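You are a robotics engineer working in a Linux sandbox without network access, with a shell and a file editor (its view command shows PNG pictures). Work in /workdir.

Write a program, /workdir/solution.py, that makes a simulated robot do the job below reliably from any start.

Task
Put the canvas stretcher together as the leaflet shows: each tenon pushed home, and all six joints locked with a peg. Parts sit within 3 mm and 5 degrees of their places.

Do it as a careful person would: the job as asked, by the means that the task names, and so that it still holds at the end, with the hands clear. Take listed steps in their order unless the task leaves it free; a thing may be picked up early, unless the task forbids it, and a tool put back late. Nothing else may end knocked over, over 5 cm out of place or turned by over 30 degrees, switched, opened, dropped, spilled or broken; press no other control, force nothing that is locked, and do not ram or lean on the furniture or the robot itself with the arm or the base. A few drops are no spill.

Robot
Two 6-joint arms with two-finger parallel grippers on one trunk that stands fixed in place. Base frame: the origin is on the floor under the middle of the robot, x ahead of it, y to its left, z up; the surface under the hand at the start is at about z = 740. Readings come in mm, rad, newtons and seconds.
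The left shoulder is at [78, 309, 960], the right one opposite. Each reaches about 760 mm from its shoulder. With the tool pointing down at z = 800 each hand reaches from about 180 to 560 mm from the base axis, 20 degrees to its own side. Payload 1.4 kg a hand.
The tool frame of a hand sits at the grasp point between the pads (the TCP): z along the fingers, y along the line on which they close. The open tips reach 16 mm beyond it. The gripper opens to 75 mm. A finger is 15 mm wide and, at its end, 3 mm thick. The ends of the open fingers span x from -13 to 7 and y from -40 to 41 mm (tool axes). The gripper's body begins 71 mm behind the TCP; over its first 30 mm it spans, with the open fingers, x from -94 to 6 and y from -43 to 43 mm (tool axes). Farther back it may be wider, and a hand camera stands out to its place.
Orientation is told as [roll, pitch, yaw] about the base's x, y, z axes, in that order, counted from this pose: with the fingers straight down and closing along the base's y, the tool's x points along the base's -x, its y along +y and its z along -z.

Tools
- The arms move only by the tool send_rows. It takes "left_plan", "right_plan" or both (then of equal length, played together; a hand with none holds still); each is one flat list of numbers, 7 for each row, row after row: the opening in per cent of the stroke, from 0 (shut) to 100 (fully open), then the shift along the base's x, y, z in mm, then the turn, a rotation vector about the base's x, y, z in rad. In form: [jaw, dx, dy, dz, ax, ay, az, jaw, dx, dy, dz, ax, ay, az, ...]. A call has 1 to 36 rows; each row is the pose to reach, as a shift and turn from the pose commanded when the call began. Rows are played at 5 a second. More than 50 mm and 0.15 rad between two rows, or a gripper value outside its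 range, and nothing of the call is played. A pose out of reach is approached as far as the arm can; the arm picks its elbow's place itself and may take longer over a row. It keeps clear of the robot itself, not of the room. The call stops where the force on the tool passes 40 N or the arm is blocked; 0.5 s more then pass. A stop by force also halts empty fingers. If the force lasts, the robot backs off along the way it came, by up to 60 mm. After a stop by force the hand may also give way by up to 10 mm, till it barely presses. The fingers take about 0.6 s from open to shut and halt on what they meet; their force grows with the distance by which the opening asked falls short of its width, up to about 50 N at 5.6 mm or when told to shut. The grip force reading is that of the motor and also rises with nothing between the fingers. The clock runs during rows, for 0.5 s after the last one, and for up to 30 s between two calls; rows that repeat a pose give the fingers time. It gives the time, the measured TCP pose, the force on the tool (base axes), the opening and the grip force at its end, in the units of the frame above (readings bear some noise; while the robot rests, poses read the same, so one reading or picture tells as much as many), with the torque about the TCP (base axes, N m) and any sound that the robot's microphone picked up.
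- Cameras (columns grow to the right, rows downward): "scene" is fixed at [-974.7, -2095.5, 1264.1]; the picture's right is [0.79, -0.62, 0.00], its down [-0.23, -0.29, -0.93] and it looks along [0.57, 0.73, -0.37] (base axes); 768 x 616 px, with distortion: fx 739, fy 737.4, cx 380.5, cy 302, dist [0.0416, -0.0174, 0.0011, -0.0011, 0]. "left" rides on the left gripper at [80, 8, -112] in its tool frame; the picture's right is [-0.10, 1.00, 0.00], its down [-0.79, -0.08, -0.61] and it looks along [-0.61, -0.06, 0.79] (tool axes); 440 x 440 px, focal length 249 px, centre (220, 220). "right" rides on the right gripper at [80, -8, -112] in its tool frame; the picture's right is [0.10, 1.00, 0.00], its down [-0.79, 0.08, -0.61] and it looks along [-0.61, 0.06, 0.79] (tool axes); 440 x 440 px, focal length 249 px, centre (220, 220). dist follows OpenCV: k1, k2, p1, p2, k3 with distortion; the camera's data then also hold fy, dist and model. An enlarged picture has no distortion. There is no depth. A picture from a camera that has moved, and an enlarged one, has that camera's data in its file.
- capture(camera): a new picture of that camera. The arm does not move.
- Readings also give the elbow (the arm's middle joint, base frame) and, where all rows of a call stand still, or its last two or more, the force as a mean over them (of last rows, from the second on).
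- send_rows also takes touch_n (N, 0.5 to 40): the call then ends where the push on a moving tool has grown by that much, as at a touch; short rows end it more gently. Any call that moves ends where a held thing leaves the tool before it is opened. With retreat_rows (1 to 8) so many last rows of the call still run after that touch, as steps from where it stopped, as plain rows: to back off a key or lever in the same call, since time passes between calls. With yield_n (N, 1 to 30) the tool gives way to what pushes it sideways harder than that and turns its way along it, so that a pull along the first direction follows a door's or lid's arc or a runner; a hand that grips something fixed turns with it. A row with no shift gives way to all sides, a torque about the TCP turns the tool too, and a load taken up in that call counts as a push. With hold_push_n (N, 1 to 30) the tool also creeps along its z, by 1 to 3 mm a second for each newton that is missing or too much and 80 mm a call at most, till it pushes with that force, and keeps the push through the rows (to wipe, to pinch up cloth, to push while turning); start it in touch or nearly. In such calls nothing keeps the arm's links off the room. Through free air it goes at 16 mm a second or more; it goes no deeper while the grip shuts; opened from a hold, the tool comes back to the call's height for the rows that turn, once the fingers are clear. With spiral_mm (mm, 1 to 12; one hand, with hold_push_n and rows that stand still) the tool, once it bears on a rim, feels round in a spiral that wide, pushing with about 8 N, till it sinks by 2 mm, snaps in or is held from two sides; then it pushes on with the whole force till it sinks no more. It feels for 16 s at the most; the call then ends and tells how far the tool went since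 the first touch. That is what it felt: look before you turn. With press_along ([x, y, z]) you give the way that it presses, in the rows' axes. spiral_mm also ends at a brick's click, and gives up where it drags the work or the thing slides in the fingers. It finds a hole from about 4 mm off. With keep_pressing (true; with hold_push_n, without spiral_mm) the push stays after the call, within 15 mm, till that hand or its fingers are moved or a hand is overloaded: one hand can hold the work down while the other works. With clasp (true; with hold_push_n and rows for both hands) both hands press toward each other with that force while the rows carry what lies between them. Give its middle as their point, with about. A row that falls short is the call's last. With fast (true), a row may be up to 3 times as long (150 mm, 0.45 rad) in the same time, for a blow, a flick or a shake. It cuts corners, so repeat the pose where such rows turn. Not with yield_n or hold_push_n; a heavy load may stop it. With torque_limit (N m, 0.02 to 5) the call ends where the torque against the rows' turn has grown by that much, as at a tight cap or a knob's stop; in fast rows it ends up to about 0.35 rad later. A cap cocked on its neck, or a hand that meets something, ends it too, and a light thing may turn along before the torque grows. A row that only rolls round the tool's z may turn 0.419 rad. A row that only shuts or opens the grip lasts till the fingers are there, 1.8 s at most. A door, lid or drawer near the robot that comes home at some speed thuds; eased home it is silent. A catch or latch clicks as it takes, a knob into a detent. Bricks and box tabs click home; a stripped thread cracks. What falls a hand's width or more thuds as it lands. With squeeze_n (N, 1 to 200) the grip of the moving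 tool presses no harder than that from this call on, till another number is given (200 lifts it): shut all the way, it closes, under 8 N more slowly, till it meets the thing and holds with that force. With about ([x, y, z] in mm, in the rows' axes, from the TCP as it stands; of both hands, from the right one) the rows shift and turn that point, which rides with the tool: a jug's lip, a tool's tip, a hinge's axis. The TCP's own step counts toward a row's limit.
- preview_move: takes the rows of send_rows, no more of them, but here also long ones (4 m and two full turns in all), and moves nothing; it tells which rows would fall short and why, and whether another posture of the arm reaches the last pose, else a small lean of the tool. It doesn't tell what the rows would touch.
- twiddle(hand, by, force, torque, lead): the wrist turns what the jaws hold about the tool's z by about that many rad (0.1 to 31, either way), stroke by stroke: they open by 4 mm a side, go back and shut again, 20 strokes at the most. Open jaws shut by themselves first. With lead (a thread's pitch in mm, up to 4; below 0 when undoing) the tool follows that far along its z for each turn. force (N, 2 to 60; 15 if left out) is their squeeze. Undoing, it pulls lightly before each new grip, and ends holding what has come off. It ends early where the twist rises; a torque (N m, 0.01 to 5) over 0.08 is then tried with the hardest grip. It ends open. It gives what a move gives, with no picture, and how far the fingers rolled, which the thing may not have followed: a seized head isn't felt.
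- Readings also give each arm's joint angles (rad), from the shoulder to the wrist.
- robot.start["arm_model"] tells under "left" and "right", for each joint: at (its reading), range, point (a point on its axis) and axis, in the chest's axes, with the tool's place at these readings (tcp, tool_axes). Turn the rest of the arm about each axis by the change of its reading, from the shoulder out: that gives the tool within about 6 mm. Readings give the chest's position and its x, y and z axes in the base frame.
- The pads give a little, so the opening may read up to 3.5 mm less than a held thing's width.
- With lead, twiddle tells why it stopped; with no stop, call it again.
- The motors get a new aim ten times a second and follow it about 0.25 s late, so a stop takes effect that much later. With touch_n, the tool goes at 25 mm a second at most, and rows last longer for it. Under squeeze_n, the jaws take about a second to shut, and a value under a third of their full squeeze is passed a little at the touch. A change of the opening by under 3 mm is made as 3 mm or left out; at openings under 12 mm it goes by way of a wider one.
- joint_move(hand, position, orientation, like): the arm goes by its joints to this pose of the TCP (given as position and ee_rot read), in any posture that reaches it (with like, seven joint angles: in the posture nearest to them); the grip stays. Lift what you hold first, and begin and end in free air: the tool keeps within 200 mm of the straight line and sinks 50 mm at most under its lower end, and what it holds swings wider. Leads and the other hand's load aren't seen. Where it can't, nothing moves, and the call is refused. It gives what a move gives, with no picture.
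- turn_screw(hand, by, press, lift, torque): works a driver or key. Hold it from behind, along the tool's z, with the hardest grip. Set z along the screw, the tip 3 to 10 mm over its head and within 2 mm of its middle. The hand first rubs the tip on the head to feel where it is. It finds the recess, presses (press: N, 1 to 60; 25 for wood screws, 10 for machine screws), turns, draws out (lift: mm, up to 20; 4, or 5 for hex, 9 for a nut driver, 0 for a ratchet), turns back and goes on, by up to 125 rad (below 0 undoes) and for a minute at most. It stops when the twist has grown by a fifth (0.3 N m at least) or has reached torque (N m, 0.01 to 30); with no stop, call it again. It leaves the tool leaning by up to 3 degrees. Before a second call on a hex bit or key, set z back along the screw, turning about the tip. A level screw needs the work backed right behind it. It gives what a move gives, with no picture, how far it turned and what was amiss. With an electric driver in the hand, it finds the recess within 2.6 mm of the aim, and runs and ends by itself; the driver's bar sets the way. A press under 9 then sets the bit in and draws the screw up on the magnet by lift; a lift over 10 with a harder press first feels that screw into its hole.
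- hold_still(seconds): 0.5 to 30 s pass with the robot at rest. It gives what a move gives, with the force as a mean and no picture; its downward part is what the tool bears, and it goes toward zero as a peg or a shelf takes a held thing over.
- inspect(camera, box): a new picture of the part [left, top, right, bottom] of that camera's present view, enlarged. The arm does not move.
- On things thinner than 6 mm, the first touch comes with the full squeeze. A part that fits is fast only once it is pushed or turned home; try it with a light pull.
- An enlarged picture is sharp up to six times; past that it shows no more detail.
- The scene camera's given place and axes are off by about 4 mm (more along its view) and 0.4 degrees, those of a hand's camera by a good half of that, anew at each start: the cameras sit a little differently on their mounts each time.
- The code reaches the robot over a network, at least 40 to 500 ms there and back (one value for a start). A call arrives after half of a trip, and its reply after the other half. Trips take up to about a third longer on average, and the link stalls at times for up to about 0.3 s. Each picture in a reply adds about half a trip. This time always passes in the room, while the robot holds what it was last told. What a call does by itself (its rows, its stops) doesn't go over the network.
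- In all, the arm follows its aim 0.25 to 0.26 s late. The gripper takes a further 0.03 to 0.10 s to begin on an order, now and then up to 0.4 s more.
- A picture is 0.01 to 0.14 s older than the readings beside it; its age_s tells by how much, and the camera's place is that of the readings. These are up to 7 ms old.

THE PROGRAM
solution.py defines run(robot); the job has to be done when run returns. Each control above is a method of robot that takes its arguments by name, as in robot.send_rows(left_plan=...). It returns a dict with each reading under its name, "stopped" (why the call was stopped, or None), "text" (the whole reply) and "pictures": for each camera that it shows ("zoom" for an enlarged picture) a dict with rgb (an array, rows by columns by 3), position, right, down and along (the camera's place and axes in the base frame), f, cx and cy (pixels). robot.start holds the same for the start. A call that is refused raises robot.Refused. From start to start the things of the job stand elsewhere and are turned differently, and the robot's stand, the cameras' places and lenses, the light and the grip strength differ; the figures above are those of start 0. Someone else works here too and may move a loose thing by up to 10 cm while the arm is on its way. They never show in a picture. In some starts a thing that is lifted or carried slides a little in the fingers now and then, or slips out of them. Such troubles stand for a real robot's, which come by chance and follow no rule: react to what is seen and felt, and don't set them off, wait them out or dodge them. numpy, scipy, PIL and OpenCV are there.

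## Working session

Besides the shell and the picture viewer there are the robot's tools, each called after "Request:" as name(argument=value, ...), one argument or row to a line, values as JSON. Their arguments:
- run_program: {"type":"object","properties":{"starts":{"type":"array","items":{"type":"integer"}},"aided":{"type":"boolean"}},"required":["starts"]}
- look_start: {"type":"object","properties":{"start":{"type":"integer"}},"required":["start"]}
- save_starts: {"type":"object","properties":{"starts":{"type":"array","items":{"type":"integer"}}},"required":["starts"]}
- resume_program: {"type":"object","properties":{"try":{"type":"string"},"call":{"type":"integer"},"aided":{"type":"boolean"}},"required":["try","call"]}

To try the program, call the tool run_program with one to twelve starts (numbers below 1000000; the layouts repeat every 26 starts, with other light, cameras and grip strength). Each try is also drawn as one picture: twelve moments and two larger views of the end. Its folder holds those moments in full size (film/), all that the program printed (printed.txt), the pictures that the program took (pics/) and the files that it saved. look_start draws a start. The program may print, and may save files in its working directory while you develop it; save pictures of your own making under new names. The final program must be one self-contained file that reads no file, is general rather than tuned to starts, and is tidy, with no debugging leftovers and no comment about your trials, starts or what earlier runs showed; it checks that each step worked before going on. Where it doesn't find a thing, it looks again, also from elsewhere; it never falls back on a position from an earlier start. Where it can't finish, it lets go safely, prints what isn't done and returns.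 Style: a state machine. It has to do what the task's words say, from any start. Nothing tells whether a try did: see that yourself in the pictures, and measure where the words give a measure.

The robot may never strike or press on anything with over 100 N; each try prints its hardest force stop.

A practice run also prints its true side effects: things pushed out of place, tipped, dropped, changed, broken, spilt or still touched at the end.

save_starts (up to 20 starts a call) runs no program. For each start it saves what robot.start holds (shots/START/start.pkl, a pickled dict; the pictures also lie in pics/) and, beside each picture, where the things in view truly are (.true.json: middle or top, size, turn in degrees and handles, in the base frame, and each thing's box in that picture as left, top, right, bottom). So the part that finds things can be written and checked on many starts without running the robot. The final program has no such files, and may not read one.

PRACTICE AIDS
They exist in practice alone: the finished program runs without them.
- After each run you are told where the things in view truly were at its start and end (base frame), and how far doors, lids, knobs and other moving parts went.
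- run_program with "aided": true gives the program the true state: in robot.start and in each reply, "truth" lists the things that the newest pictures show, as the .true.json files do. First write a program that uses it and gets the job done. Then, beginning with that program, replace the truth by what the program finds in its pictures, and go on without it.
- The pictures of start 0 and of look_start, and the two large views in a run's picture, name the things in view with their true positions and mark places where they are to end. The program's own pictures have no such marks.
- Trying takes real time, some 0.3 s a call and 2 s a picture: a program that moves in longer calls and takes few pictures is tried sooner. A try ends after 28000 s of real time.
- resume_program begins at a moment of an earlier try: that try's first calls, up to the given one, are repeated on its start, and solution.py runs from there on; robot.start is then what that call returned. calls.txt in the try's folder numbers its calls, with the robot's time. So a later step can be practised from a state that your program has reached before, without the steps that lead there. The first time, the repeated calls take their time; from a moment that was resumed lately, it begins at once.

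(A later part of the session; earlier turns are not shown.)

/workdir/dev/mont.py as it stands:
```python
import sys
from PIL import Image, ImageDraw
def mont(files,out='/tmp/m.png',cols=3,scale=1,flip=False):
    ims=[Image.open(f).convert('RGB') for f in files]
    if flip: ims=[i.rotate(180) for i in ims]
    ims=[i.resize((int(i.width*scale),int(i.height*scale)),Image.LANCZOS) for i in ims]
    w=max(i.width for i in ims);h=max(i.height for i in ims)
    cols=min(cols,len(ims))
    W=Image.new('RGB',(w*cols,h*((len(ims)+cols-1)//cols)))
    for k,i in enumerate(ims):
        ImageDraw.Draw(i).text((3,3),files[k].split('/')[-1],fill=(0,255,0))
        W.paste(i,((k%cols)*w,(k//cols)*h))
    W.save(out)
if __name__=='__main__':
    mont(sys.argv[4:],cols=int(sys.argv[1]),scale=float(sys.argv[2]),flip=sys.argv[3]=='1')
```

Request:
run_program(
  starts=[0,2,4,5,7,9,11,13,15,17,19,21],
)

```text
start 0: the program ran to its end; ended at 31 s after 14 calls; force stops 0; side effects: none; picture: runs/016_start0/film.png
truly, at the start (base frame, mm): long stretcher bar middle [450.0, 69.0, 761.0], turned -91.0 degrees; long stretcher bar middle [570.0, 322.0, 761.0], turned 179.0 degrees; short stretcher bar middle [560.0, -158.0, 761.0], turned -91.0 degrees; short stretcher bar middle [559.0, -243.0, 761.0], turned -91.0 degrees; narrow cross brace middle [572.0, 412.0, 761.0], turned -91.0 degrees; locking peg middle [432.0, -320.0, 768.0], turned -91.0 degrees; locking peg middle [482.0, -321.0, 768.0], turned -91.0 degrees; locking peg middle [532.0, -322.0, 768.0], turned -91.0 degrees; locking peg middle [582.0, -323.0, 768.0], turned -91.0 degrees; locking peg middle [632.0, -324.0, 768.0], turned -91.0 degrees; locking peg middle [682.0, -325.0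, 768.0], turned -91.0 degrees
truly, at the end (base frame, mm): long stretcher bar middle [450.0, 69.0, 761.0], turned -91.0 degrees; long stretcher bar middle [570.0, 322.0, 761.0], turned 179.0 degrees; short stretcher bar middle [560.0, -158.0, 761.0], turned -91.0 degrees; short stretcher bar middle [559.0, -243.0, 761.0], turned -91.0 degrees; narrow cross brace middle [572.0, 412.0, 761.0], turned -91.0 degrees; locking peg middle [432.0, -320.0, 768.0], turned -91.0 degrees; locking peg middle [482.0, -321.0, 768.0], turned -91.0 degrees; locking peg middle [532.0, -322.0, 768.0], turned -91.0 degrees; locking peg middle [582.0, -323.0, 768.0], turned -91.0 degrees; locking peg middle [632.0, -324.0, 768.0], turned -91.0 degrees; locking peg middle [682.0, -325.0, 768.0], turned -91.0 degrees; stretcher work board middle [565.0, 67.0, 755.0], turned -91.0 degrees

start 2: the program ran to its end; ended at 30 s after 14 calls; force stops 0; side effects: none; picture: runs/016_start2/film.png
truly, at the start (base frame, mm): long stretcher bar middle [449.0, 45.0, 761.0], turned -91.0 degrees; long stretcher bar middle [568.0, 298.0, 761.0], turned 179.0 degrees; short stretcher bar middle [561.0, -182.0, 761.0], turned -91.0 degrees; short stretcher bar middle [559.0, -267.0, 761.0], turned -91.0 degrees; narrow cross brace middle [569.0, 388.0, 761.0], turned -91.0 degrees; locking peg middle [433.0, -345.0, 768.0], turned -91.0 degrees; locking peg middle [483.0, -345.0, 768.0], turned -91.0 degrees; locking peg middle [533.0, -346.0, 768.0], turned -91.0 degrees; locking peg middle [583.0, -347.0, 768.0], turned -91.0 degrees; locking peg middle [633.0, -348.0, 768.0], turned -91.0 degrees; locking peg middle [683.0, -348.0, 768.0], turned -91.0 degrees
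truly, at the end (base frame, mm): long stretcher bar middle [449.0, 45.0, 761.0], turned -91.0 degrees; long stretcher bar middle [568.0, 298.0, 761.0], turned 179.0 degrees; short stretcher bar middle [561.0, -182.0, 761.0], turned -91.0 degrees; short stretcher bar middle [559.0, -267.0, 761.0], turned -91.0 degrees; narrow cross brace middle [569.0, 388.0, 761.0], turned -91.0 degrees; locking peg middle [433.0, -345.0, 768.0], turned -91.0 degrees; locking peg middle [483.0, -345.0, 768.0], turned -91.0 degrees; locking peg middle [533.0, -346.0, 768.0], turned -91.0 degrees; locking peg middle [583.0, -347.0, 768.0], turned -91.0 degrees; locking peg middle [633.0, -348.0, 768.0], turned -91.0 degrees; locking peg middle [683.0, -348.0, 768.0], turned -91.0 degrees

start 4: the program ran to its end; ended at 29 s after 14 calls; force stops 0; side effects: none; picture: runs/016_start4/film.png
truly, at the start (base frame, mm): long stretcher bar middle [451.0, 84.0, 761.0], turned -92.0 degrees; long stretcher bar middle [575.0, 335.0, 761.0], turned 178.0 degrees; short stretcher bar middle [559.0, -145.0, 761.0], turned -92.0 degrees; short stretcher bar middle [556.0, -230.0, 761.0], turned -92.0 degrees; narrow cross brace middle [578.0, 425.0, 761.0], turned -92.0 degrees
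truly, at the end (base frame, mm): long stretcher bar middle [451.0, 84.0, 761.0], turned -92.0 degrees; long stretcher bar middle [575.0, 335.0, 761.0], turned 178.0 degrees; short stretcher bar middle [559.0, -145.0, 761.0], turned -92.0 degrees; short stretcher bar middle [556.0, -230.0, 761.0], turned -92.0 degrees; narrow cross brace middle [578.0, 425.0, 761.0], turned -92.0 degrees; locking peg middle [428.0, -306.0, 768.0], turned -92.0 degrees; locking peg middle [478.0, -307.0, 768.0], turned -92.0 degrees; locking peg middle [528.0, -309.0, 768.0], turned -92.0 degrees; locking peg middle [578.0, -311.0, 768.0], turned -92.0 degrees; locking peg middle [628.0, -312.0, 768.0], turned -92.0 degrees; locking peg middle [678.0, -314.0, 768.0], turned -92.0 degrees; stretcher work board middle [566.0, 80.0, 755.0], turned -92.0 degrees

start 5: the program ran to its end; ended at 31 s after 14 calls; force stops 0; side effects: none; picture: runs/016_start5/film.png
truly, at the start (base frame, mm): long stretcher bar middle [445.0, 88.0, 761.0], turned -92.0 degrees; long stretcher bar middle [569.0, 339.0, 761.0], turned 178.0 degrees; short stretcher bar middle [551.0, -141.0, 761.0], turned -92.0 degrees; short stretcher bar middle [548.0, -226.0, 761.0], turned -92.0 degrees; narrow cross brace middle [572.0, 429.0, 761.0], turned -92.0 degrees; locking peg middle [420.0, -301.0, 768.0], turned -92.0 degrees; locking peg middle [470.0, -303.0, 768.0], turned -92.0 degrees; locking peg middle [520.0, -305.0, 768.0], turned -92.0 degrees; locking peg middle [570.0, -307.0, 768.0], turned -92.0 degrees; locking peg middle [620.0, -308.0, 768.0], turned -92.0 degrees; locking peg middle [670.0, -310.0, 768.0], turned -92.0 degrees
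truly, at the end (base frame, mm): long stretcher bar middle [445.0, 88.0, 761.0], turned -92.0 degrees; long stretcher bar middle [569.0, 339.0, 761.0], turned 178.0 degrees; short stretcher bar middle [551.0, -141.0, 761.0], turned -92.0 degrees; short stretcher bar middle [548.0, -226.0, 761.0], turned -92.0 degrees; narrow cross brace middle [572.0, 429.0, 761.0], turned -92.0 degrees; locking peg middle [420.0, -301.0, 768.0], turned -92.0 degrees; locking peg middle [470.0, -303.0, 768.0], turned -92.0 degrees; locking peg middle [520.0, -305.0, 768.0], turned -92.0 degrees; locking peg middle [570.0, -307.0, 768.0], turned -92.0 degrees; locking peg middle [620.0, -308.0, 768.0], turned -92.0 degrees; locking peg middle [670.0, -310.0, 768.0], turned -92.0 degrees; stretcher work board middle [559.0, 84.0, 755.0], turned -92.0 degrees

start 7: the program ran to its end; ended at 34 s after 14 calls; force stops 0; side effects: none; picture: runs/016_start7/film.png
truly, at the start (base frame, mm): long stretcher bar middle [446.0, 44.0, 761.0], turned -92.0 degrees; long stretcher bar middle [570.0, 295.0, 761.0], turned 178.0 degrees; short stretcher bar middle [553.0, -185.0, 761.0], turned -92.0 degrees; short stretcher bar middle [550.0, -270.0, 761.0], turned -92.0 degrees; narrow cross brace middle [573.0, 385.0, 761.0], turned -92.0 degrees; locking peg middle [422.0, -345.0, 768.0], turned -92.0 degrees; locking peg middle [622.0, -352.0, 768.0], turned -92.0 degrees; locking peg middle [672.0, -354.0, 768.0], turned -92.0 degrees
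truly, at the end (base frame, mm): long stretcher bar middle [446.0, 44.0, 761.0], turned -92.0 degrees; long stretcher bar middle [570.0, 295.0, 761.0], turned 178.0 degrees; short stretcher bar middle [553.0, -185.0, 761.0], turned -92.0 degrees; short stretcher bar middle [550.0, -270.0, 761.0], turned -92.0 degrees; narrow cross brace middle [573.0, 385.0, 761.0], turned -92.0 degrees; locking peg middle [422.0, -345.0, 768.0], turned -92.0 degrees; locking peg middle [472.0, -347.0, 768.0], turned -92.0 degrees; locking peg middle [522.0, -349.0, 768.0], turned -92.0 degrees; locking peg middle [572.0, -350.0, 768.0], turned -92.0 degrees; locking peg middle [622.0, -352.0, 768.0], turned -92.0 degrees; locking peg middle [672.0, -354.0, 768.0], turned -92.0 degrees

start 9: the program ran to its end; ended at 28 s after 14 calls; force stops 0; side effects: none; picture: runs/016_start9/film.png
truly, at the start (base frame, mm): long stretcher bar middle [447.0, 66.0, 761.0], turned -92.0 degrees; long stretcher bar middle [570.0, 317.0, 761.0], turned 178.0 degrees; short stretcher bar middle [555.0, -163.0, 761.0], turned -92.0 degrees; short stretcher bar middle [553.0, -248.0, 761.0], turned -92.0 degrees; narrow cross brace middle [573.0, 407.0, 761.0], turned -92.0 degrees; locking peg middle [675.0, -332.0, 768.0], turned -92.0 degrees
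truly, at the end (base frame, mm): long stretcher bar middle [447.0, 66.0, 761.0], turned -92.0 degrees; long stretcher bar middle [570.0, 317.0, 761.0], turned 178.0 degrees; short stretcher bar middle [555.0, -163.0, 761.0], turned -92.0 degrees; short stretcher bar middle [553.0, -248.0, 761.0], turned -92.0 degrees; narrow cross brace middle [573.0, 407.0, 761.0], turned -92.0 degrees; locking peg middle [425.0, -324.0, 768.0], turned -92.0 degrees; locking peg middle [475.0, -326.0, 768.0], turned -92.0 degrees; locking peg middle [525.0, -327.0, 768.0], turned -92.0 degrees; locking peg middle [575.0, -329.0, 768.0], turned -92.0 degrees; locking peg middle [625.0, -330.0, 768.0], turned -92.0 degrees; locking peg middle [675.0, -332.0, 768.0], turned -92.0 degrees; stretcher work board middle [562.0, 62.0, 755.0], turned -92.0 degrees

start 11: the program ran to its end; ended at 27 s after 14 calls; force stops 0; side effects: none; picture: runs/016_start11/film.png
truly, at the start (base frame, mm): long stretcher bar middle [453.0, 41.0, 761.0], turned -90.0 degrees; long stretcher bar middle [568.0, 296.0, 761.0], turned -180.0 degrees; short stretcher bar middle [569.0, -184.0, 761.0], turned -90.0 degrees; short stretcher bar middle [569.0, -269.0, 761.0], turned -90.0 degrees; narrow cross brace middle [568.0, 386.0, 761.0], turned -90.0 degrees; locking peg middle [444.0, -349.0, 768.0], turned -90.0 degrees; locking peg middle [494.0, -349.0, 768.0], turned -90.0 degrees; locking peg middle [544.0, -349.0, 768.0], turned -90.0 degrees; locking peg middle [594.0, -349.0, 768.0], turned -90.0 degrees; locking peg middle [644.0, -349.0, 768.0], turned -90.0 degrees; locking peg middle [694.0, -349.0, 768.0], turned -90.0 degrees
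truly, at the end (base frame, mm): long stretcher bar middle [453.0, 41.0, 761.0], turned -90.0 degrees; long stretcher bar middle [568.0, 296.0, 761.0], turned -180.0 degrees; short stretcher bar middle [569.0, -184.0, 761.0], turned -90.0 degrees; short stretcher bar middle [569.0, -269.0, 761.0], turned -90.0 degrees; narrow cross brace middle [568.0, 386.0, 761.0], turned -90.0 degrees; locking peg middle [444.0, -349.0, 768.0], turned -90.0 degrees; locking peg middle [494.0, -349.0, 768.0], turned -90.0 degrees; locking peg middle [544.0, -349.0, 768.0], turned -90.0 degrees; locking peg middle [594.0, -349.0, 768.0], turned -90.0 degrees; locking peg middle [644.0, -349.0, 768.0], turned -90.0 degrees; locking peg middle [694.0, -349.0, 768.0], turned -90.0 degrees

start 13: the program ran to its end; ended at 27 s after 14 calls; force stops 0; side effects: none; picture: runs/016_start13/film.png
truly, at the start (base frame, mm): long stretcher bar middle [454.0, 39.0, 761.0], turned -91.0 degrees; long stretcher bar middle [574.0, 292.0, 761.0], turned 179.0 degrees; short stretcher bar middle [564.0, -188.0, 761.0], turned -91.0 degrees; short stretcher bar middle [562.0, -273.0, 761.0], turned -91.0 degrees; narrow cross brace middle [576.0, 382.0, 761.0], turned -91.0 degrees; locking peg middle [536.0, -353.0, 768.0], turned -91.0 degrees; locking peg middle [586.0, -354.0, 768.0], turned -91.0 degrees; locking peg middle [636.0, -355.0, 768.0], turned -91.0 degrees; locking peg middle [686.0, -356.0, 768.0], turned -91.0 degrees
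truly, at the end (base frame, mm): long stretcher bar middle [454.0, 39.0, 761.0], turned -91.0 degrees; long stretcher bar middle [574.0, 292.0, 761.0], turned 179.0 degrees; short stretcher bar middle [564.0, -188.0, 761.0], turned -91.0 degrees; short stretcher bar middle [562.0, -273.0, 761.0], turned -91.0 degrees; narrow cross brace middle [576.0, 382.0, 761.0], turned -91.0 degrees; locking peg middle [436.0, -351.0, 768.0], turned -91.0 degrees; locking peg middle [486.0, -352.0, 768.0], turned -91.0 degrees; locking peg middle [536.0, -353.0, 768.0], turned -91.0 degrees; locking peg middle [586.0, -354.0, 768.0], turned -91.0 degrees; locking peg middle [636.0, -355.0, 768.0], turned -91.0 degrees; locking peg middle [686.0, -356.0, 768.0], turned -91.0 degrees

start 15: the program ran to its end; ended at 26 s after 14 calls; force stops 0; side effects: none; picture: runs/016_start15/film.png
truly, at the start (base frame, mm): long stretcher bar middle [450.0, 40.0, 761.0], turned -92.0 degrees; long stretcher bar middle [573.0, 291.0, 761.0], turned 178.0 degrees; short stretcher bar middle [558.0, -189.0, 761.0], turned -92.0 degrees; short stretcher bar middle [555.0, -274.0, 761.0], turned -92.0 degrees; narrow cross brace middle [576.0, 381.0, 761.0], turned -92.0 degrees; locking peg middle [428.0, -350.0, 768.0], turned -92.0 degrees; locking peg middle [478.0, -351.0, 768.0], turned -92.0 degrees; locking peg middle [528.0, -353.0, 768.0], turned -92.0 degrees; locking peg middle [578.0, -355.0, 768.0], turned -92.0 degrees; locking peg middle [628.0, -356.0, 768.0], turned -92.0 degrees; locking peg middle [677.0, -358.0, 768.0], turned -92.0 degrees
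truly, at the end (base frame, mm): long stretcher bar middle [450.0, 40.0, 761.0], turned -92.0 degrees; long stretcher bar middle [573.0, 291.0, 761.0], turned 178.0 degrees; short stretcher bar middle [558.0, -189.0, 761.0], turned -92.0 degrees; short stretcher bar middle [555.0, -274.0, 761.0], turned -92.0 degrees; narrow cross brace middle [576.0, 381.0, 761.0], turned -92.0 degrees; locking peg middle [428.0, -350.0, 768.0], turned -92.0 degrees; locking peg middle [478.0, -351.0, 768.0], turned -92.0 degrees; locking peg middle [528.0, -353.0, 768.0], turned -92.0 degrees; locking peg middle [578.0, -355.0, 768.0], turned -92.0 degrees; locking peg middle [628.0, -356.0, 768.0], turned -92.0 degrees; locking peg middle [677.0, -358.0, 768.0], turned -92.0 degrees

start 17: the program ran to its end; ended at 27 s after 14 calls; force stops 0; side effects: none; picture: runs/016_start17/film.png
truly, at the start (base frame, mm): long stretcher bar middle [446.0, 27.0, 761.0], turned -90.0 degrees; long stretcher bar middle [561.0, 282.0, 761.0], turned -180.0 degrees; short stretcher bar middle [561.0, -198.0, 761.0], turned -90.0 degrees; short stretcher bar middle [561.0, -283.0, 761.0], turned -90.0 degrees; narrow cross brace middle [561.0, 372.0, 761.0], turned -90.0 degrees; locking peg middle [436.0, -363.0, 768.0], turned -90.0 degrees; locking peg middle [486.0, -363.0, 768.0], turned -90.0 degrees; locking peg middle [536.0, -363.0, 768.0], turned -90.0 degrees; locking peg middle [586.0, -363.0, 768.0], turned -90.0 degrees; locking peg middle [636.0, -363.0, 768.0], turned -90.0 degrees; locking peg middle [686.0, -363.0, 768.0], turned -90.0 degrees
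truly, at the end (base frame, mm): long stretcher bar middle [446.0, 27.0, 761.0], turned -90.0 degrees; long stretcher bar middle [561.0, 282.0, 761.0], turned -180.0 degrees; short stretcher bar middle [561.0, -198.0, 761.0], turned -90.0 degrees; short stretcher bar middle [561.0, -283.0, 761.0], turned -90.0 degrees; narrow cross brace middle [561.0, 372.0, 761.0], turned -90.0 degrees; locking peg middle [436.0, -363.0, 768.0], turned -90.0 degrees; locking peg middle [486.0, -363.0, 768.0], turned -90.0 degrees; locking peg middle [536.0, -363.0, 768.0], turned -90.0 degrees; locking peg middle [586.0, -363.0, 768.0], turned -90.0 degrees; locking peg middle [636.0, -363.0, 768.0], turned -90.0 degrees; locking peg middle [686.0, -363.0, 768.0], turned -90.0 degrees

start 19: the program ran to its end; ended at 28 s after 14 calls; force stops 0; side effects: none; picture: runs/016_start19/film.png
truly, at the start (base frame, mm): long stretcher bar middle [453.0, 65.0, 761.0], turned -91.0 degrees; long stretcher bar middle [572.0, 318.0, 761.0], turned 179.0 degrees; short stretcher bar middle [563.0, -162.0, 761.0], turned -91.0 degrees; short stretcher bar middle [562.0, -247.0, 761.0], turned -91.0 degrees; narrow cross brace middle [574.0, 408.0, 761.0], turned -91.0 degrees; locking peg middle [535.0, -326.0, 768.0], turned -91.0 degrees; locking peg middle [585.0, -327.0, 768.0], turned -91.0 degrees; locking peg middle [635.0, -328.0, 768.0], turned -91.0 degrees; locking peg middle [685.0, -329.0, 768.0], turned -91.0 degrees
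truly, at the end (base frame, mm): long stretcher bar middle [453.0, 65.0, 761.0], turned -91.0 degrees; long stretcher bar middle [572.0, 318.0, 761.0], turned 179.0 degrees; short stretcher bar middle [563.0, -162.0, 761.0], turned -91.0 degrees; short stretcher bar middle [562.0, -247.0, 761.0], turned -91.0 degrees; narrow cross brace middle [574.0, 408.0, 761.0], turned -91.0 degrees; locking peg middle [435.0, -324.0, 768.0], turned -91.0 degrees; locking peg middle [485.0, -325.0, 768.0], turned -91.0 degrees; locking peg middle [535.0, -326.0, 768.0], turned -91.0 degrees; locking peg middle [585.0, -327.0, 768.0], turned -91.0 degrees; locking peg middle [635.0, -328.0, 768.0], turned -91.0 degrees; locking peg middle [685.0, -329.0, 768.0], turned -91.0 degrees; stretcher work board middle [568.0, 63.0, 755.0], turned -91.0 degrees

start 21: the program ran to its end; ended at 29 s after 14 calls; force stops 0; side effects: none; picture: runs/016_start21/film.png
truly, at the start (base frame, mm): long stretcher bar middle [450.0, 72.0, 761.0], turned -90.0 degrees; long stretcher bar middle [566.0, 326.0, 761.0], turned 180.0 degrees; short stretcher bar middle [565.0, -154.0, 761.0], turned -90.0 degrees; short stretcher bar middle [564.0, -239.0, 761.0], turned -90.0 degrees; narrow cross brace middle [566.0, 416.0, 761.0], turned -90.0 degrees; locking peg middle [639.0, -319.0, 768.0], turned -90.0 degrees; locking peg middle [689.0, -319.0, 768.0], turned -90.0 degrees
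truly, at the end (base frame, mm): long stretcher bar middle [450.0, 72.0, 761.0], turned -90.0 degrees; long stretcher bar middle [566.0, 326.0, 761.0], turned 180.0 degrees; short stretcher bar middle [565.0, -154.0, 761.0], turned -90.0 degrees; short stretcher bar middle [564.0, -239.0, 761.0], turned -90.0 degrees; narrow cross brace middle [566.0, 416.0, 761.0], turned -90.0 degrees; locking peg middle [439.0, -318.0, 768.0], turned -90.0 degrees; locking peg middle [489.0, -319.0, 768.0], turned -90.0 degrees; locking peg middle [539.0, -319.0, 768.0], turned -90.0 degrees; locking peg middle [589.0, -319.0, 768.0], turned -90.0 degrees; locking peg middle [639.0, -319.0, 768.0], turned -90.0 degrees; locking peg middle [689.0, -319.0, 768.0], turned -90.0 degrees; stretcher work board middle [565.0, 71.0, 755.0], turned -90.0 degrees
```

```bash
cd /workdir; ls runs | tail -12; python3 dev/mont.py 3 1 1 $(ls runs/016_start2/pics/*.png | grep -v 000_)
```

```text
016_start0
016_start11
016_start13
016_start15
016_start17
016_start19
016_start2
016_start21
016_start4
016_start5
016_start7
016_start9
```

View /tmp/m.png

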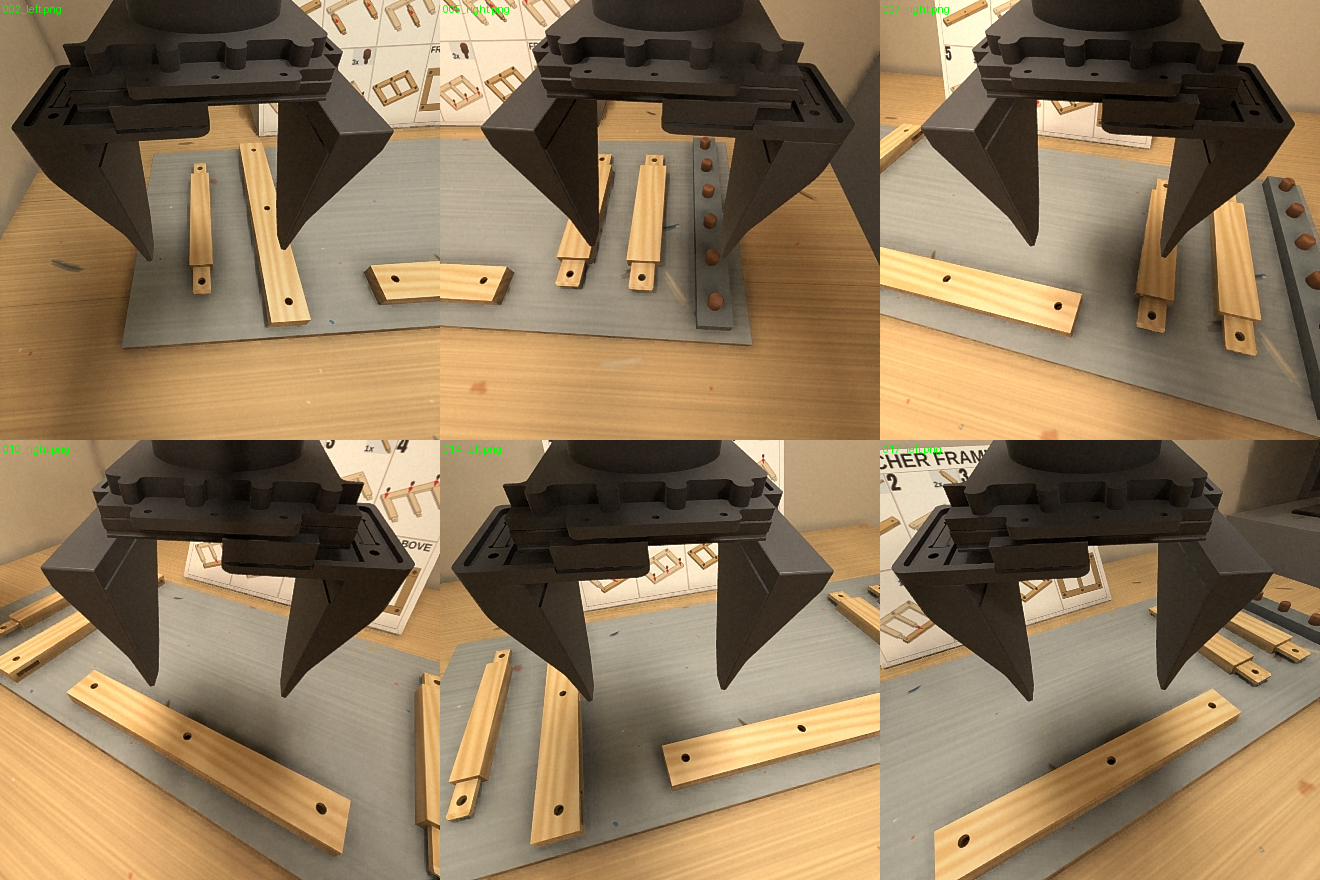

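```bash
cd /workdir; ls dev dev/old runs | head -120; cat dev/build.sh; cat dev/p1_geom.py
```

```text
dev:
base.py
build.sh
calib.py
dbg.py
kin.py
mont.py
old
ov.py
p1_geom.py
p2_vision.py
p3_world.py
p4_arm.py
vis0.py
x1.py
x2.py
x3.py
xh.py

dev/old:
dbg.py
p1_geom.py
p2_vision.py
p3_world.py
p4_arm.py
xh.py

runs:
002_start1
004_start0
005_start0
006_start1
006_start24
007_start1
008_start1
009_start1
010_start1
010_start3
011_start1
011_start3
012_start3
013_start3
014_start3
015_start3
016_start0
016_start11
016_start13
016_start15
016_start17
016_start19
016_start2
016_start21
016_start4
016_start5
016_start7
016_start9
#!/bin/bash
cd /workdir; cat dev/p[1-9]_*.py "$@" > solution.py; python3 -m py_compile solution.py
"""Puts a canvas stretcher together with two soft arms and their hand cameras.

Models of the board, the bars and the pegs are fitted to the edges in each picture; the same fit tells how far the arms
truly are from their readings. A state machine (Job) goes through the leaflet's steps. Lengths are in mm.
"""
from collections import namedtuple
from itertools import combinations, product

import cv2
import numpy as np
from scipy.spatial.transform import Rotation


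class Setback(Exception):
    """A step did not work out."""


# ---------------------------------------------------------------- poses

UP = np.array([0.0, 0.0, 1.0])
TOOL_DOWN = np.diag([-1.0, 1.0, -1.0])


def turn(vector):
    return cv2.Rodrigues(np.asarray(vector, float))[0]


def pose(rotation, place=(0, 0, 0)):
    T = np.eye(4)
    T[:3, :3], T[:3, 3] = rotation, place
    return T


def flat(x=0.0, y=0.0, z=0.0, yaw=0.0):
    """A level pose; yaw is in degrees."""
    return pose(turn(UP * np.radians(yaw)), (x, y, z))


def yaw_of(T):
    return np.degrees(np.arctan2(T[1, 0], T[0, 0]))


def inverse(T):
    return pose(T[:3, :3].T, -T[:3, :3].T @ T[:3, 3])


def apply(T, points):
    return np.asarray(points, float) @ T[:3, :3].T + T[:3, 3]


def nudged(T, step):
    """T shifted by step[:3] and turned about its own origin by step[3:], both in the outer axes."""
    return pose(turn(step[3:]) @ T[:3, :3], T[:3, 3] + step[:3])


def shifted(T, shift):
    return pose(T[:3, :3], T[:3, 3] + shift)


def step_between(a, b):
    return np.r_[b[:3, 3] - a[:3, 3], Rotation.from_matrix(b[:3, :3] @ a[:3, :3].T).as_rotvec()]


def distance(a, b, arm=100.0):
    """How far two poses are apart, a turn counting as the way of a point at that arm."""
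    step = step_between(a, b)
    return np.linalg.norm(step[:3]) + arm * np.linalg.norm(step[3:])


def line(a, b, pace=30.0):
    """Poses from a to b, at most pace apart."""
    step = step_between(a, b)
    n = int(max(1, np.ceil(np.linalg.norm(step[:3]) / pace), np.ceil(np.linalg.norm(step[3:]) / 0.1)))
    return [nudged(a, step * (i + 1) / n) for i in range(n)]


def hand_pose(place, yaw, tilt, lean=0.0):
    """Yaw turns the hand about the vertical, tilt points it away from its camera, lean to its left (degrees)."""
    return pose(Rotation.from_euler("ZXY", [yaw, lean, -tilt], degrees=True).as_matrix() @ TOOL_DOWN, place)


def lever(offset):
    """Maps a small step of a body at one point to its step at a point lying offset farther on."""
    M = np.eye(6)
    M[:3, 3:] = np.cross(offset, np.eye(3))
    return M


def both_axes(R):
    return np.kron(np.eye(2), R)


class Chain:
    """Kinematics of an arm: a turn about the vertical, three joints that pitch, a wrist that swings and rolls."""

    AXES = np.eye(3)[[2, 1, 1, 1, 0, 2]]
    LINKS = np.array([(20, 0, 0), (0, 0, 264), (-60, 0, 245), (0, 0, 73.6), (0, 0, 0), (44, 0, 166.6)])
    LOW = np.array([-2.5, -1.53, 0.65, -1.53, -1.53, -2.05])        # the elbow keeps well away from straight
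    HIGH = np.array([2.5, 2.05, 3.05, 1.53, 1.53, 2.05])

    def __init__(self, start, side):
        points = np.array(start["arm_model"][side]["point"])
        self.base = np.r_[points[0, :2], points[1, 2]] + start["chest position"]

    def forward(self, q):
        """The tool's pose and the Jacobian."""
        R, place, points, axes = np.eye(3), self.base, [], []
        for axis, angle, link in zip(self.AXES, q, self.LINKS):
            points.append(place)
            axes.append(R @ axis)
            R = R @ turn(axis * angle)
            place = place + R @ link
        return pose(R, place), np.vstack([np.cross(axes, place - np.array(points)).T, np.transpose(axes)])

    def solve(self, T):
        """The joint angles for a tool pose; out of reach, the arm comes out stretched."""
        wrist = apply(T, -self.LINKS[5]) - self.base
        heading = np.arctan2(wrist[1], wrist[0])
        pitch, swing, roll = Rotation.from_matrix(turn(-UP * heading) @ T[:3, :3]).as_euler("YXZ")
        pitch %= 2 * np.pi
        shoulder, upper, fore, hand = np.linalg.norm(self.LINKS[:4], axis=1)
        out, up = np.hypot(*wrist[:2]) - shoulder - hand * np.sin(pitch), wrist[2] - hand * np.cos(pitch)
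        bend = np.arccos(np.clip((out ** 2 + up ** 2 - upper ** 2 - fore ** 2) / (2 * upper * fore), -1, 1))
        lift = np.arctan2(out, up) - np.arctan2(fore * np.sin(bend), upper + fore * np.cos(bend))
        elbow = bend - np.arctan2(self.LINKS[2, 0], self.LINKS[2, 2])
        return np.array([heading, lift, elbow, pitch - lift - elbow, swing, roll])

    def room(self, q):
        return min((q - self.LOW).min(), (self.HIGH - q).min())

    def bent(self, T, change):
        """What becomes of a tool pose when the joint angles change."""
        q = self.solve(T)
        return self.forward(q + change)[0] @ inverse(self.forward(q)[0]) @ T
```

```bash
cd /workdir; cat dev/p2_vision.py
```

```text
# ---------------------------------------------------------------- the kit

BOARD_TOP = 752.0
BOARD_HALF = np.array([160.0, 430.0])
BAR_Z = BOARD_TOP + 9
BAR_TOP = BOARD_TOP + 18
MORTISES = (-130.0, 0.0, 130.0)     # along a long bar's x; they open toward its y
HOME = 100.0                        # from a long bar's middle line to the middle of a member that is pushed home
TENON = 32.0
SHANK = 17.0

BENCH, GREY, RACK, WOOD, PEG = range(5)         # what a ray can meet
WARM, BRIGHT, PLAIN, RED, HOLE = range(5)       # how an edge shows

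Block = namedtuple("Block", "stuff middle half")


def ring(radius, z, n):
    angle = 2 * np.pi * np.arange(n) / n
    return np.c_[radius * np.cos(angle), radius * np.sin(angle), np.full(n, float(z))]


class Shape:
    """The blocks and holes of a thing, with points along their edges. A bar lies along its x."""

    def __init__(self, height, blocks, holes=(), spacing=2.0):
        self.height = height                    # of its origin, where it rests
        self.blocks = [Block(stuff, np.array(middle, float), np.array(half, float)) for stuff, middle, half in blocks]
        self.holes = np.array(holes, float).reshape(-1, 3)
        self.width = 2 * self.blocks[0].half[1]
        points, runs = [], []
        for (_, middle, half), a in product(self.blocks, range(3)):
            n = max(2, round(2 * half[a] / spacing))
            for signs in product((-1.0, 1.0), repeat=2):
                points.append(middle + np.insert(np.tile(signs, (n, 1)), a, (2 * np.arange(n) + 1) / n - 1, 1) * half)
                runs.append(np.tile(np.eye(3)[a] * 2 * half[a] / n, (n, 1)))
        straight = sum(map(len, points))
        for middle in self.holes:
            points.append(middle + ring(4.05, 0, 20))
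            runs.append(np.cross(UP * np.pi / 10, ring(4.05, 0, 20)))
        self.points, self.runs = np.vstack(points), np.vstack(runs)
        self.on_hole = np.arange(len(self.points)) >= straight

    def outline(self, picture, T):
        """Edge points, the stretch of edge that each stands for, and which lie on holes."""
        return self.points, self.runs, self.on_hole

    def holds(self, points, margin):
        return np.any([(np.abs(points - middle) < half + margin).all(-1) for _, middle, half in self.blocks], axis=0)


class PegShape(Shape):
    """A round head on a round shank; the origin lies under the head."""

    HULLS = (np.vstack([ring(7.9, 0.5, 32), ring(7.9, 12.3, 32), ring(6.8, 14.1, 32)]),
             np.vstack([ring(3.8, 0, 24), ring(3.8, 2.2 - SHANK, 24), ring(2.1, -SHANK, 24)]))

    def outline(self, picture, T):
        points, runs = [], []
        for hull in self.HULLS:
            corners = hull[cv2.convexHull(picture.project(apply(T, hull)).astype(np.float32), returnPoints=False).ravel()]
            for a, b in zip(corners, np.roll(corners, -1, 0)):
                n = max(1, int(np.linalg.norm(b - a) / 1.2))
                points += [a + (b - a) * (i + 0.5) / n for i in range(n)]
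                runs += [(b - a) / n] * n
        return np.array(points), np.array(runs), np.zeros(len(points), bool)


def member_shape(half_width, half_tenon):
    tenons = [(WOOD, (x, 0, 0), (15.6, half_tenon, 4)) for x in (-95.6, 95.6)]
    return Shape(BAR_Z, [(WOOD, (0, 0, 0), (80, half_width, 9))] + tenons, [(-98, 0, 4), (98, 0, 4)])


SHAPES = {
    "board": Shape(BOARD_TOP, [(GREY, (0, 0, -6), (*BOARD_HALF, 6)), (RACK, (0, -390, 9), (149, 18, 9))],
                   [(x, -390, 18) for x in range(-125, 126, 50)], spacing=3.5),
    "long bar": Shape(BAR_Z, [(WOOD, (0, 0, 0), (150.1, 20.1, 9))], [(x, 2, 9) for x in MORTISES]),
    "short bar": member_shape(20, 14),
    "brace": member_shape(14.1, 10),
    "peg": PegShape(BAR_TOP, [(PEG, (0, 0, 7), (7.9, 7.9, 7)), (PEG, (0, 0, 0.5 - SHANK / 2), (3.8, 3.8, SHANK / 2 - 0.5))]),
}

# ---------------------------------------------------------------- pictures

MOUNTS = {"left": pose(turn(np.radians([-28.47, -31.33, 91.76])), (79.5, 7.9, -112.0)),
          "right": pose(turn(np.radians([-30.6, -27.7, 81.1])), (79.6, -7.8, -111.7))}
FINGER = np.array([(5.5, 1, 16), (-7, -0.5, 12), (-60, 0, -40), (0, 9, -7), (3, 26, -48), (6, 25, -70),
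                   (-60, 20, -70)], float)
HAND_BODY = np.array(list(product((-94, 6), (-50, 50), (-240, -68))), float)
HAND_CAMERA = np.array(list(product((0, 108), (-32, 32), (-150, -92))), float)


def hand_hulls(gap):
    """Convex pieces of a hand in its tool frame: two fingers, the body, the camera."""
    return [(FINGER + [0, gap / 2, 0]) * [1, sign, 1] for sign in (-1, 1)] + [HAND_BODY, HAND_CAMERA]


class Picture:
    def __init__(self, data, plain_f, hidden):
        """The hand's own body and the convex pieces in hidden (camera frame) are masked."""
        self.rgb, self.f = data["rgb"], data["f"]
        self.centre = np.array([data["cx"], data["cy"]]) - 0.5
        self.zoom = self.f / plain_f
        self.size = np.array(self.rgb.shape[1::-1])
        soft = cv2.GaussianBlur(self.rgb.astype(np.float32), (0, 0), 0.7)
        logs = np.log(soft + 14)
        # warmth, redness, brightness, and warmth as a plain difference
        self.channels = np.dstack([logs[..., 0] - logs[..., 2], logs[..., 0] - logs[..., 1],
                                   np.log(soft @ np.float32([0.3, 0.5, 0.2]) + 30), (soft[..., 0] - soft[..., 2]) / 255])
        mask = np.ones(self.rgb.shape[:2], np.uint8)
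        mask[max(0, int(self.centre[1] + 0.31 * self.f)):] = 0
        for hull in hidden:
            if hull[:, 2].max() > 10:
                pixels = self.project(np.c_[hull[:, :2], hull[:, 2].clip(10)]).clip(-2e4, 2e4)
                cv2.fillConvexPoly(mask, cv2.convexHull(pixels.astype(np.int32)), 0)
        self.free = cv2.distanceTransform(mask, cv2.DIST_L2, 3) > 2 + 2.5 * self.zoom

    def project(self, points):
        return points[..., :2] / np.maximum(points[..., 2:], 1e-3) * self.f + self.centre

    def rays(self, pixels):
        return np.c_[(pixels - self.centre) / self.f, np.ones(len(pixels))]

    def shows(self, pixels, margin=3):
        inside = ((pixels > margin) & (pixels < self.size - 1 - margin)).all(-1)
        index = np.where(inside[..., None], pixels, 0).round().astype(int)
        return inside & self.free[index[..., 1], index[..., 0]]

    def sample(self, pixels):
        return cv2.remap(self.channels, pixels.clip(-10, 1e4).astype(np.float32), None, cv2.INTER_LINEAR,
                         borderMode=cv2.BORDER_REPLICATE)


def cast(items, rays):
    """For each ray: depth, index and stuff of the first item (shape, pose) it meets, and whether on a top face."""
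    depth, who = np.full(len(rays), 1e5), np.full(len(rays), -1)
    stuff, top = np.full(len(rays), BENCH), np.zeros(len(rays), bool)
    for index, (shape, T) in enumerate(items):
        d, o = rays @ T[:3, :3], inverse(T)[:3, 3]
        d = np.where(np.abs(d) < 1e-9, 1e-9, d).T
        for block in shape.blocks:
            t1, t2 = (block.middle - block.half - o)[:, None] / d, (block.middle + block.half - o)[:, None] / d
            near, far = np.minimum(t1, t2), np.maximum(t1, t2)
            if block.stuff == PEG:
                a = d[0] ** 2 + d[1] ** 2
                b = o[:2] @ d[:2] / a
                root = np.sqrt(np.maximum(b * b - (o[:2] @ o[:2] - block.half[0] ** 2) / a, 0))
                near[:2], far[:2] = -b - root, -b + root
            enter = near.max(0)
            hit = (enter < far.min(0)) & (enter > 0) & (enter < depth)
            depth[hit], who[hit], top[hit], stuff[hit] = enter[hit], index, (near[2] == enter)[hit], block.stuff
    return depth, who, np.where((stuff == GREY) & ~top, BENCH, stuff), top     # the board's sides are wooden


class Edges:
    """The edge points of the used items (shape, pose in the camera) that a picture should show, and where it does."""

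    def __init__(self, picture, items, reach, used):
        columns = []
        for index, (shape, T) in enumerate(items):
            points, runs, on_hole = shape.outline(picture, T)
            seen = apply(T, points)
            keep = (seen[:, 2] > 20) & picture.shows(picture.project(seen)) & used[index]
            columns.append([a[keep] for a in (np.full(len(seen), index), points, seen, runs @ T[:3, :3].T, on_hole,
                                              on_hole | (runs[:, 0] == 0))])
        owner, points, seen, runs, on_hole, across = (np.concatenate(column) for column in zip(*columns))
        pixels = picture.project(seen)
        along = picture.project(seen + runs / 2) - picture.project(seen - runs / 2)
        length = np.linalg.norm(along, axis=1) + 1e-9
        normal = along[:, ::-1] * [-1, 1] / length[:, None]
        aside = normal * np.maximum(1.2, 0.7 * picture.f / seen[:, 2:])
        depth = cast(items, picture.rays(pixels))[0]
        _, who1, stuff1, top1 = cast(items, picture.rays(pixels + aside))
        _, who2, stuff2, top2 = cast(items, picture.rays(pixels - aside))
        on_peg = np.array([isinstance(shape, PegShape) for shape, _ in items])[owner]
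        grey1, grey2 = np.isin(stuff1, (GREY, RACK)), np.isin(stuff2, (GREY, RACK))
        peg1, peg2, wood1, wood2 = stuff1 == PEG, stuff2 == PEG, stuff1 == WOOD, stuff2 == WOOD
        sort, flip, weight = np.full(len(owner), -1), np.zeros(len(owner), bool), np.minimum(1, length / 5)
        for case, name, flipped, share in (
                (grey1 != grey2, WARM, grey1, np.where((wood1 & ~top1) | (wood2 & ~top2), 0.15, 1)),
                (wood1 & wood2 & (top1 != top2) & (np.where(top1, who1, who2) == owner) & (points[:, 2] > 8),
                 BRIGHT, top2, 1),
                (grey1 & grey2 & ((stuff1 != stuff2) | (top1 != top2)) & (points[:, 2] > 1), PLAIN, False, 0.3),
                ((peg1 != peg2) & ~grey1 & ~grey2, RED, peg2, 1),
                (on_hole & (who1 == who2) & top1 & top2, HOLE, False, 1.5)):
            sort, flip = np.where(case, name, sort), np.where(case, flipped, flip)
            weight = np.where(case, weight * share, weight)
        keep = ((sort >= 0) & (depth > seen[:, 2] - np.where(on_peg, 3, 0.5)) & ((who1 == owner) | (who2 == owner))
                & (on_peg | ~(peg1 | peg2)) & (on_hole == (sort == HOLE)))
        self.owner, self.points, self.sort, self.weight, self.across, self.pixels, self.normal = (
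            a[keep] for a in (owner, points, sort, weight, across, pixels, np.where(flip[:, None], -normal, normal)))
        self.found, self.miss = np.zeros(keep.sum(), bool), np.zeros(keep.sum())
        if keep.any():
            self.match(picture, reach)

    def match(self, picture, reach):
        """Moves each point along its normal onto the nearest strong edge of its sort."""
        step = max(0.5, reach / 24)
        span = max(1 if step > 0.9 else 2, round(picture.zoom ** 0.5 / step))
        count = int(np.ceil(reach / step)) + 2 * span
        offsets = np.arange(-count, count + 1) * step
        trace = self.pixels[:, None] + offsets[:, None] * self.normal[:, None]
        side = self.normal[:, None, ::-1] * [1, -1]
        values = (picture.sample(trace) + picture.sample(trace + side) + picture.sample(trace - side)) / 3
        near, far = values[:, 3 * span:-span] - values[:, span:-3 * span], values[:, 4 * span:] - values[:, :-4 * span]
        sort = self.sort[:, None]
        score = np.select(
            [sort == WARM, sort == PLAIN, sort == RED],
            [(far[..., 0] / 0.25).clip(0, 1) * (near[..., 0] + 3 * near[..., 3]) / 2, 1.5 * np.abs(near[..., 2]),
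             (far[..., 1] / 0.1).clip(0, 1) * (2 * near[..., 1] - near[..., 2])], near[..., 2])
        score = score.clip(0) * picture.shows(trace[:, 2 * span:-2 * span], 1)
        offsets, before, here, after = offsets[2 * span + 1:-2 * span - 1], score[:, :-2], score[:, 1:-1], score[:, 2:]
        peak = (here >= before) & (here > after) & (here > 0.06)
        best = np.arange(len(here)), (np.sqrt(here) * peak * np.exp(-0.5 * (offsets / reach) ** 2)).argmax(1)
        bend = np.minimum(before[best] - 2 * here[best] + after[best], -1e-9)
        self.found = peak[best]
        self.miss = (offsets[best[1]] + step * 0.5 * (before[best] - after[best]) / bend) * self.found
        self.pixels = self.pixels + self.miss[:, None] * self.normal


class TopView:
    """A picture laid onto a level plane over the bench, to search it for footprints."""

    CELL = 3.0
    XS, YS = np.arange(240, 860, CELL), np.arange(-640, 700, CELL)

    def __init__(self, picture, camera, height, items):
        grid = np.stack(np.broadcast_arrays(self.XS[:, None], self.YS[None], height), -1)
        pixels = picture.project(apply(inverse(camera), grid))
        self.shown, self.warmth = picture.shows(pixels), picture.sample(pixels)[..., 0]
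        self.on_board = np.zeros_like(self.shown)
        self.on_board[self.shown] = cast(items, picture.rays(pixels[self.shown]))[2] == GREY

    def grey(self):
        """1 where the grey of the board shows, -1 where wood does, else 0."""
        low, high = np.percentile(self.warmth[self.shown], (8, 85))
        return np.where(self.warmth < (low + high) / 2, 1.0, -1.0) * self.shown

    def wood(self):
        """1 where wood shows on the board that no known part accounts for, -1 where the board is bare, else 0."""
        if not self.on_board.any():
            return np.zeros(self.shown.shape)
        return np.where(self.warmth > np.percentile(self.warmth[self.on_board], 30) + 0.25, 1.0, -1.0) * self.on_board

    def best_places(self, evidence, footprint, yaws, count):
        """Where a footprint (rectangles given by their corners) covers most evidence and has least round it."""
        half = int(np.linalg.norm(footprint[..., :2], axis=-1).max() / self.CELL) + 9
        found = []
        for yaw in yaws:
            inside = np.zeros((2 * half + 1, 2 * half + 1), np.uint8)
            for corners in apply(flat(yaw=yaw), footprint):
                cv2.fillConvexPoly(inside, (corners[:, 1::-1] / self.CELL + half).round().astype(np.int32), 1)
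            gap = cv2.distanceTransform(1 - inside, cv2.DIST_L2, 3) * self.CELL
            score = cv2.filter2D(evidence.astype(np.float32), -1, np.float32(inside - 1.0 * ((gap > 6) & (gap < 22))),
                                 borderType=cv2.BORDER_CONSTANT) / inside.sum()
            for _ in range(2):
                i, j = np.unravel_index(score.argmax(), score.shape)
                found.append((score[i, j], flat(self.XS[i], self.YS[j], 0, yaw)))
                cv2.circle(score, (int(j), int(i)), 15, -1, -1)
        places = []
        for score, T in sorted(found, key=lambda item: -item[0]):
            if score > 0.15 and all(distance(T, other) > 40 for other in places):
                places.append(T)
        return places[:count]
```

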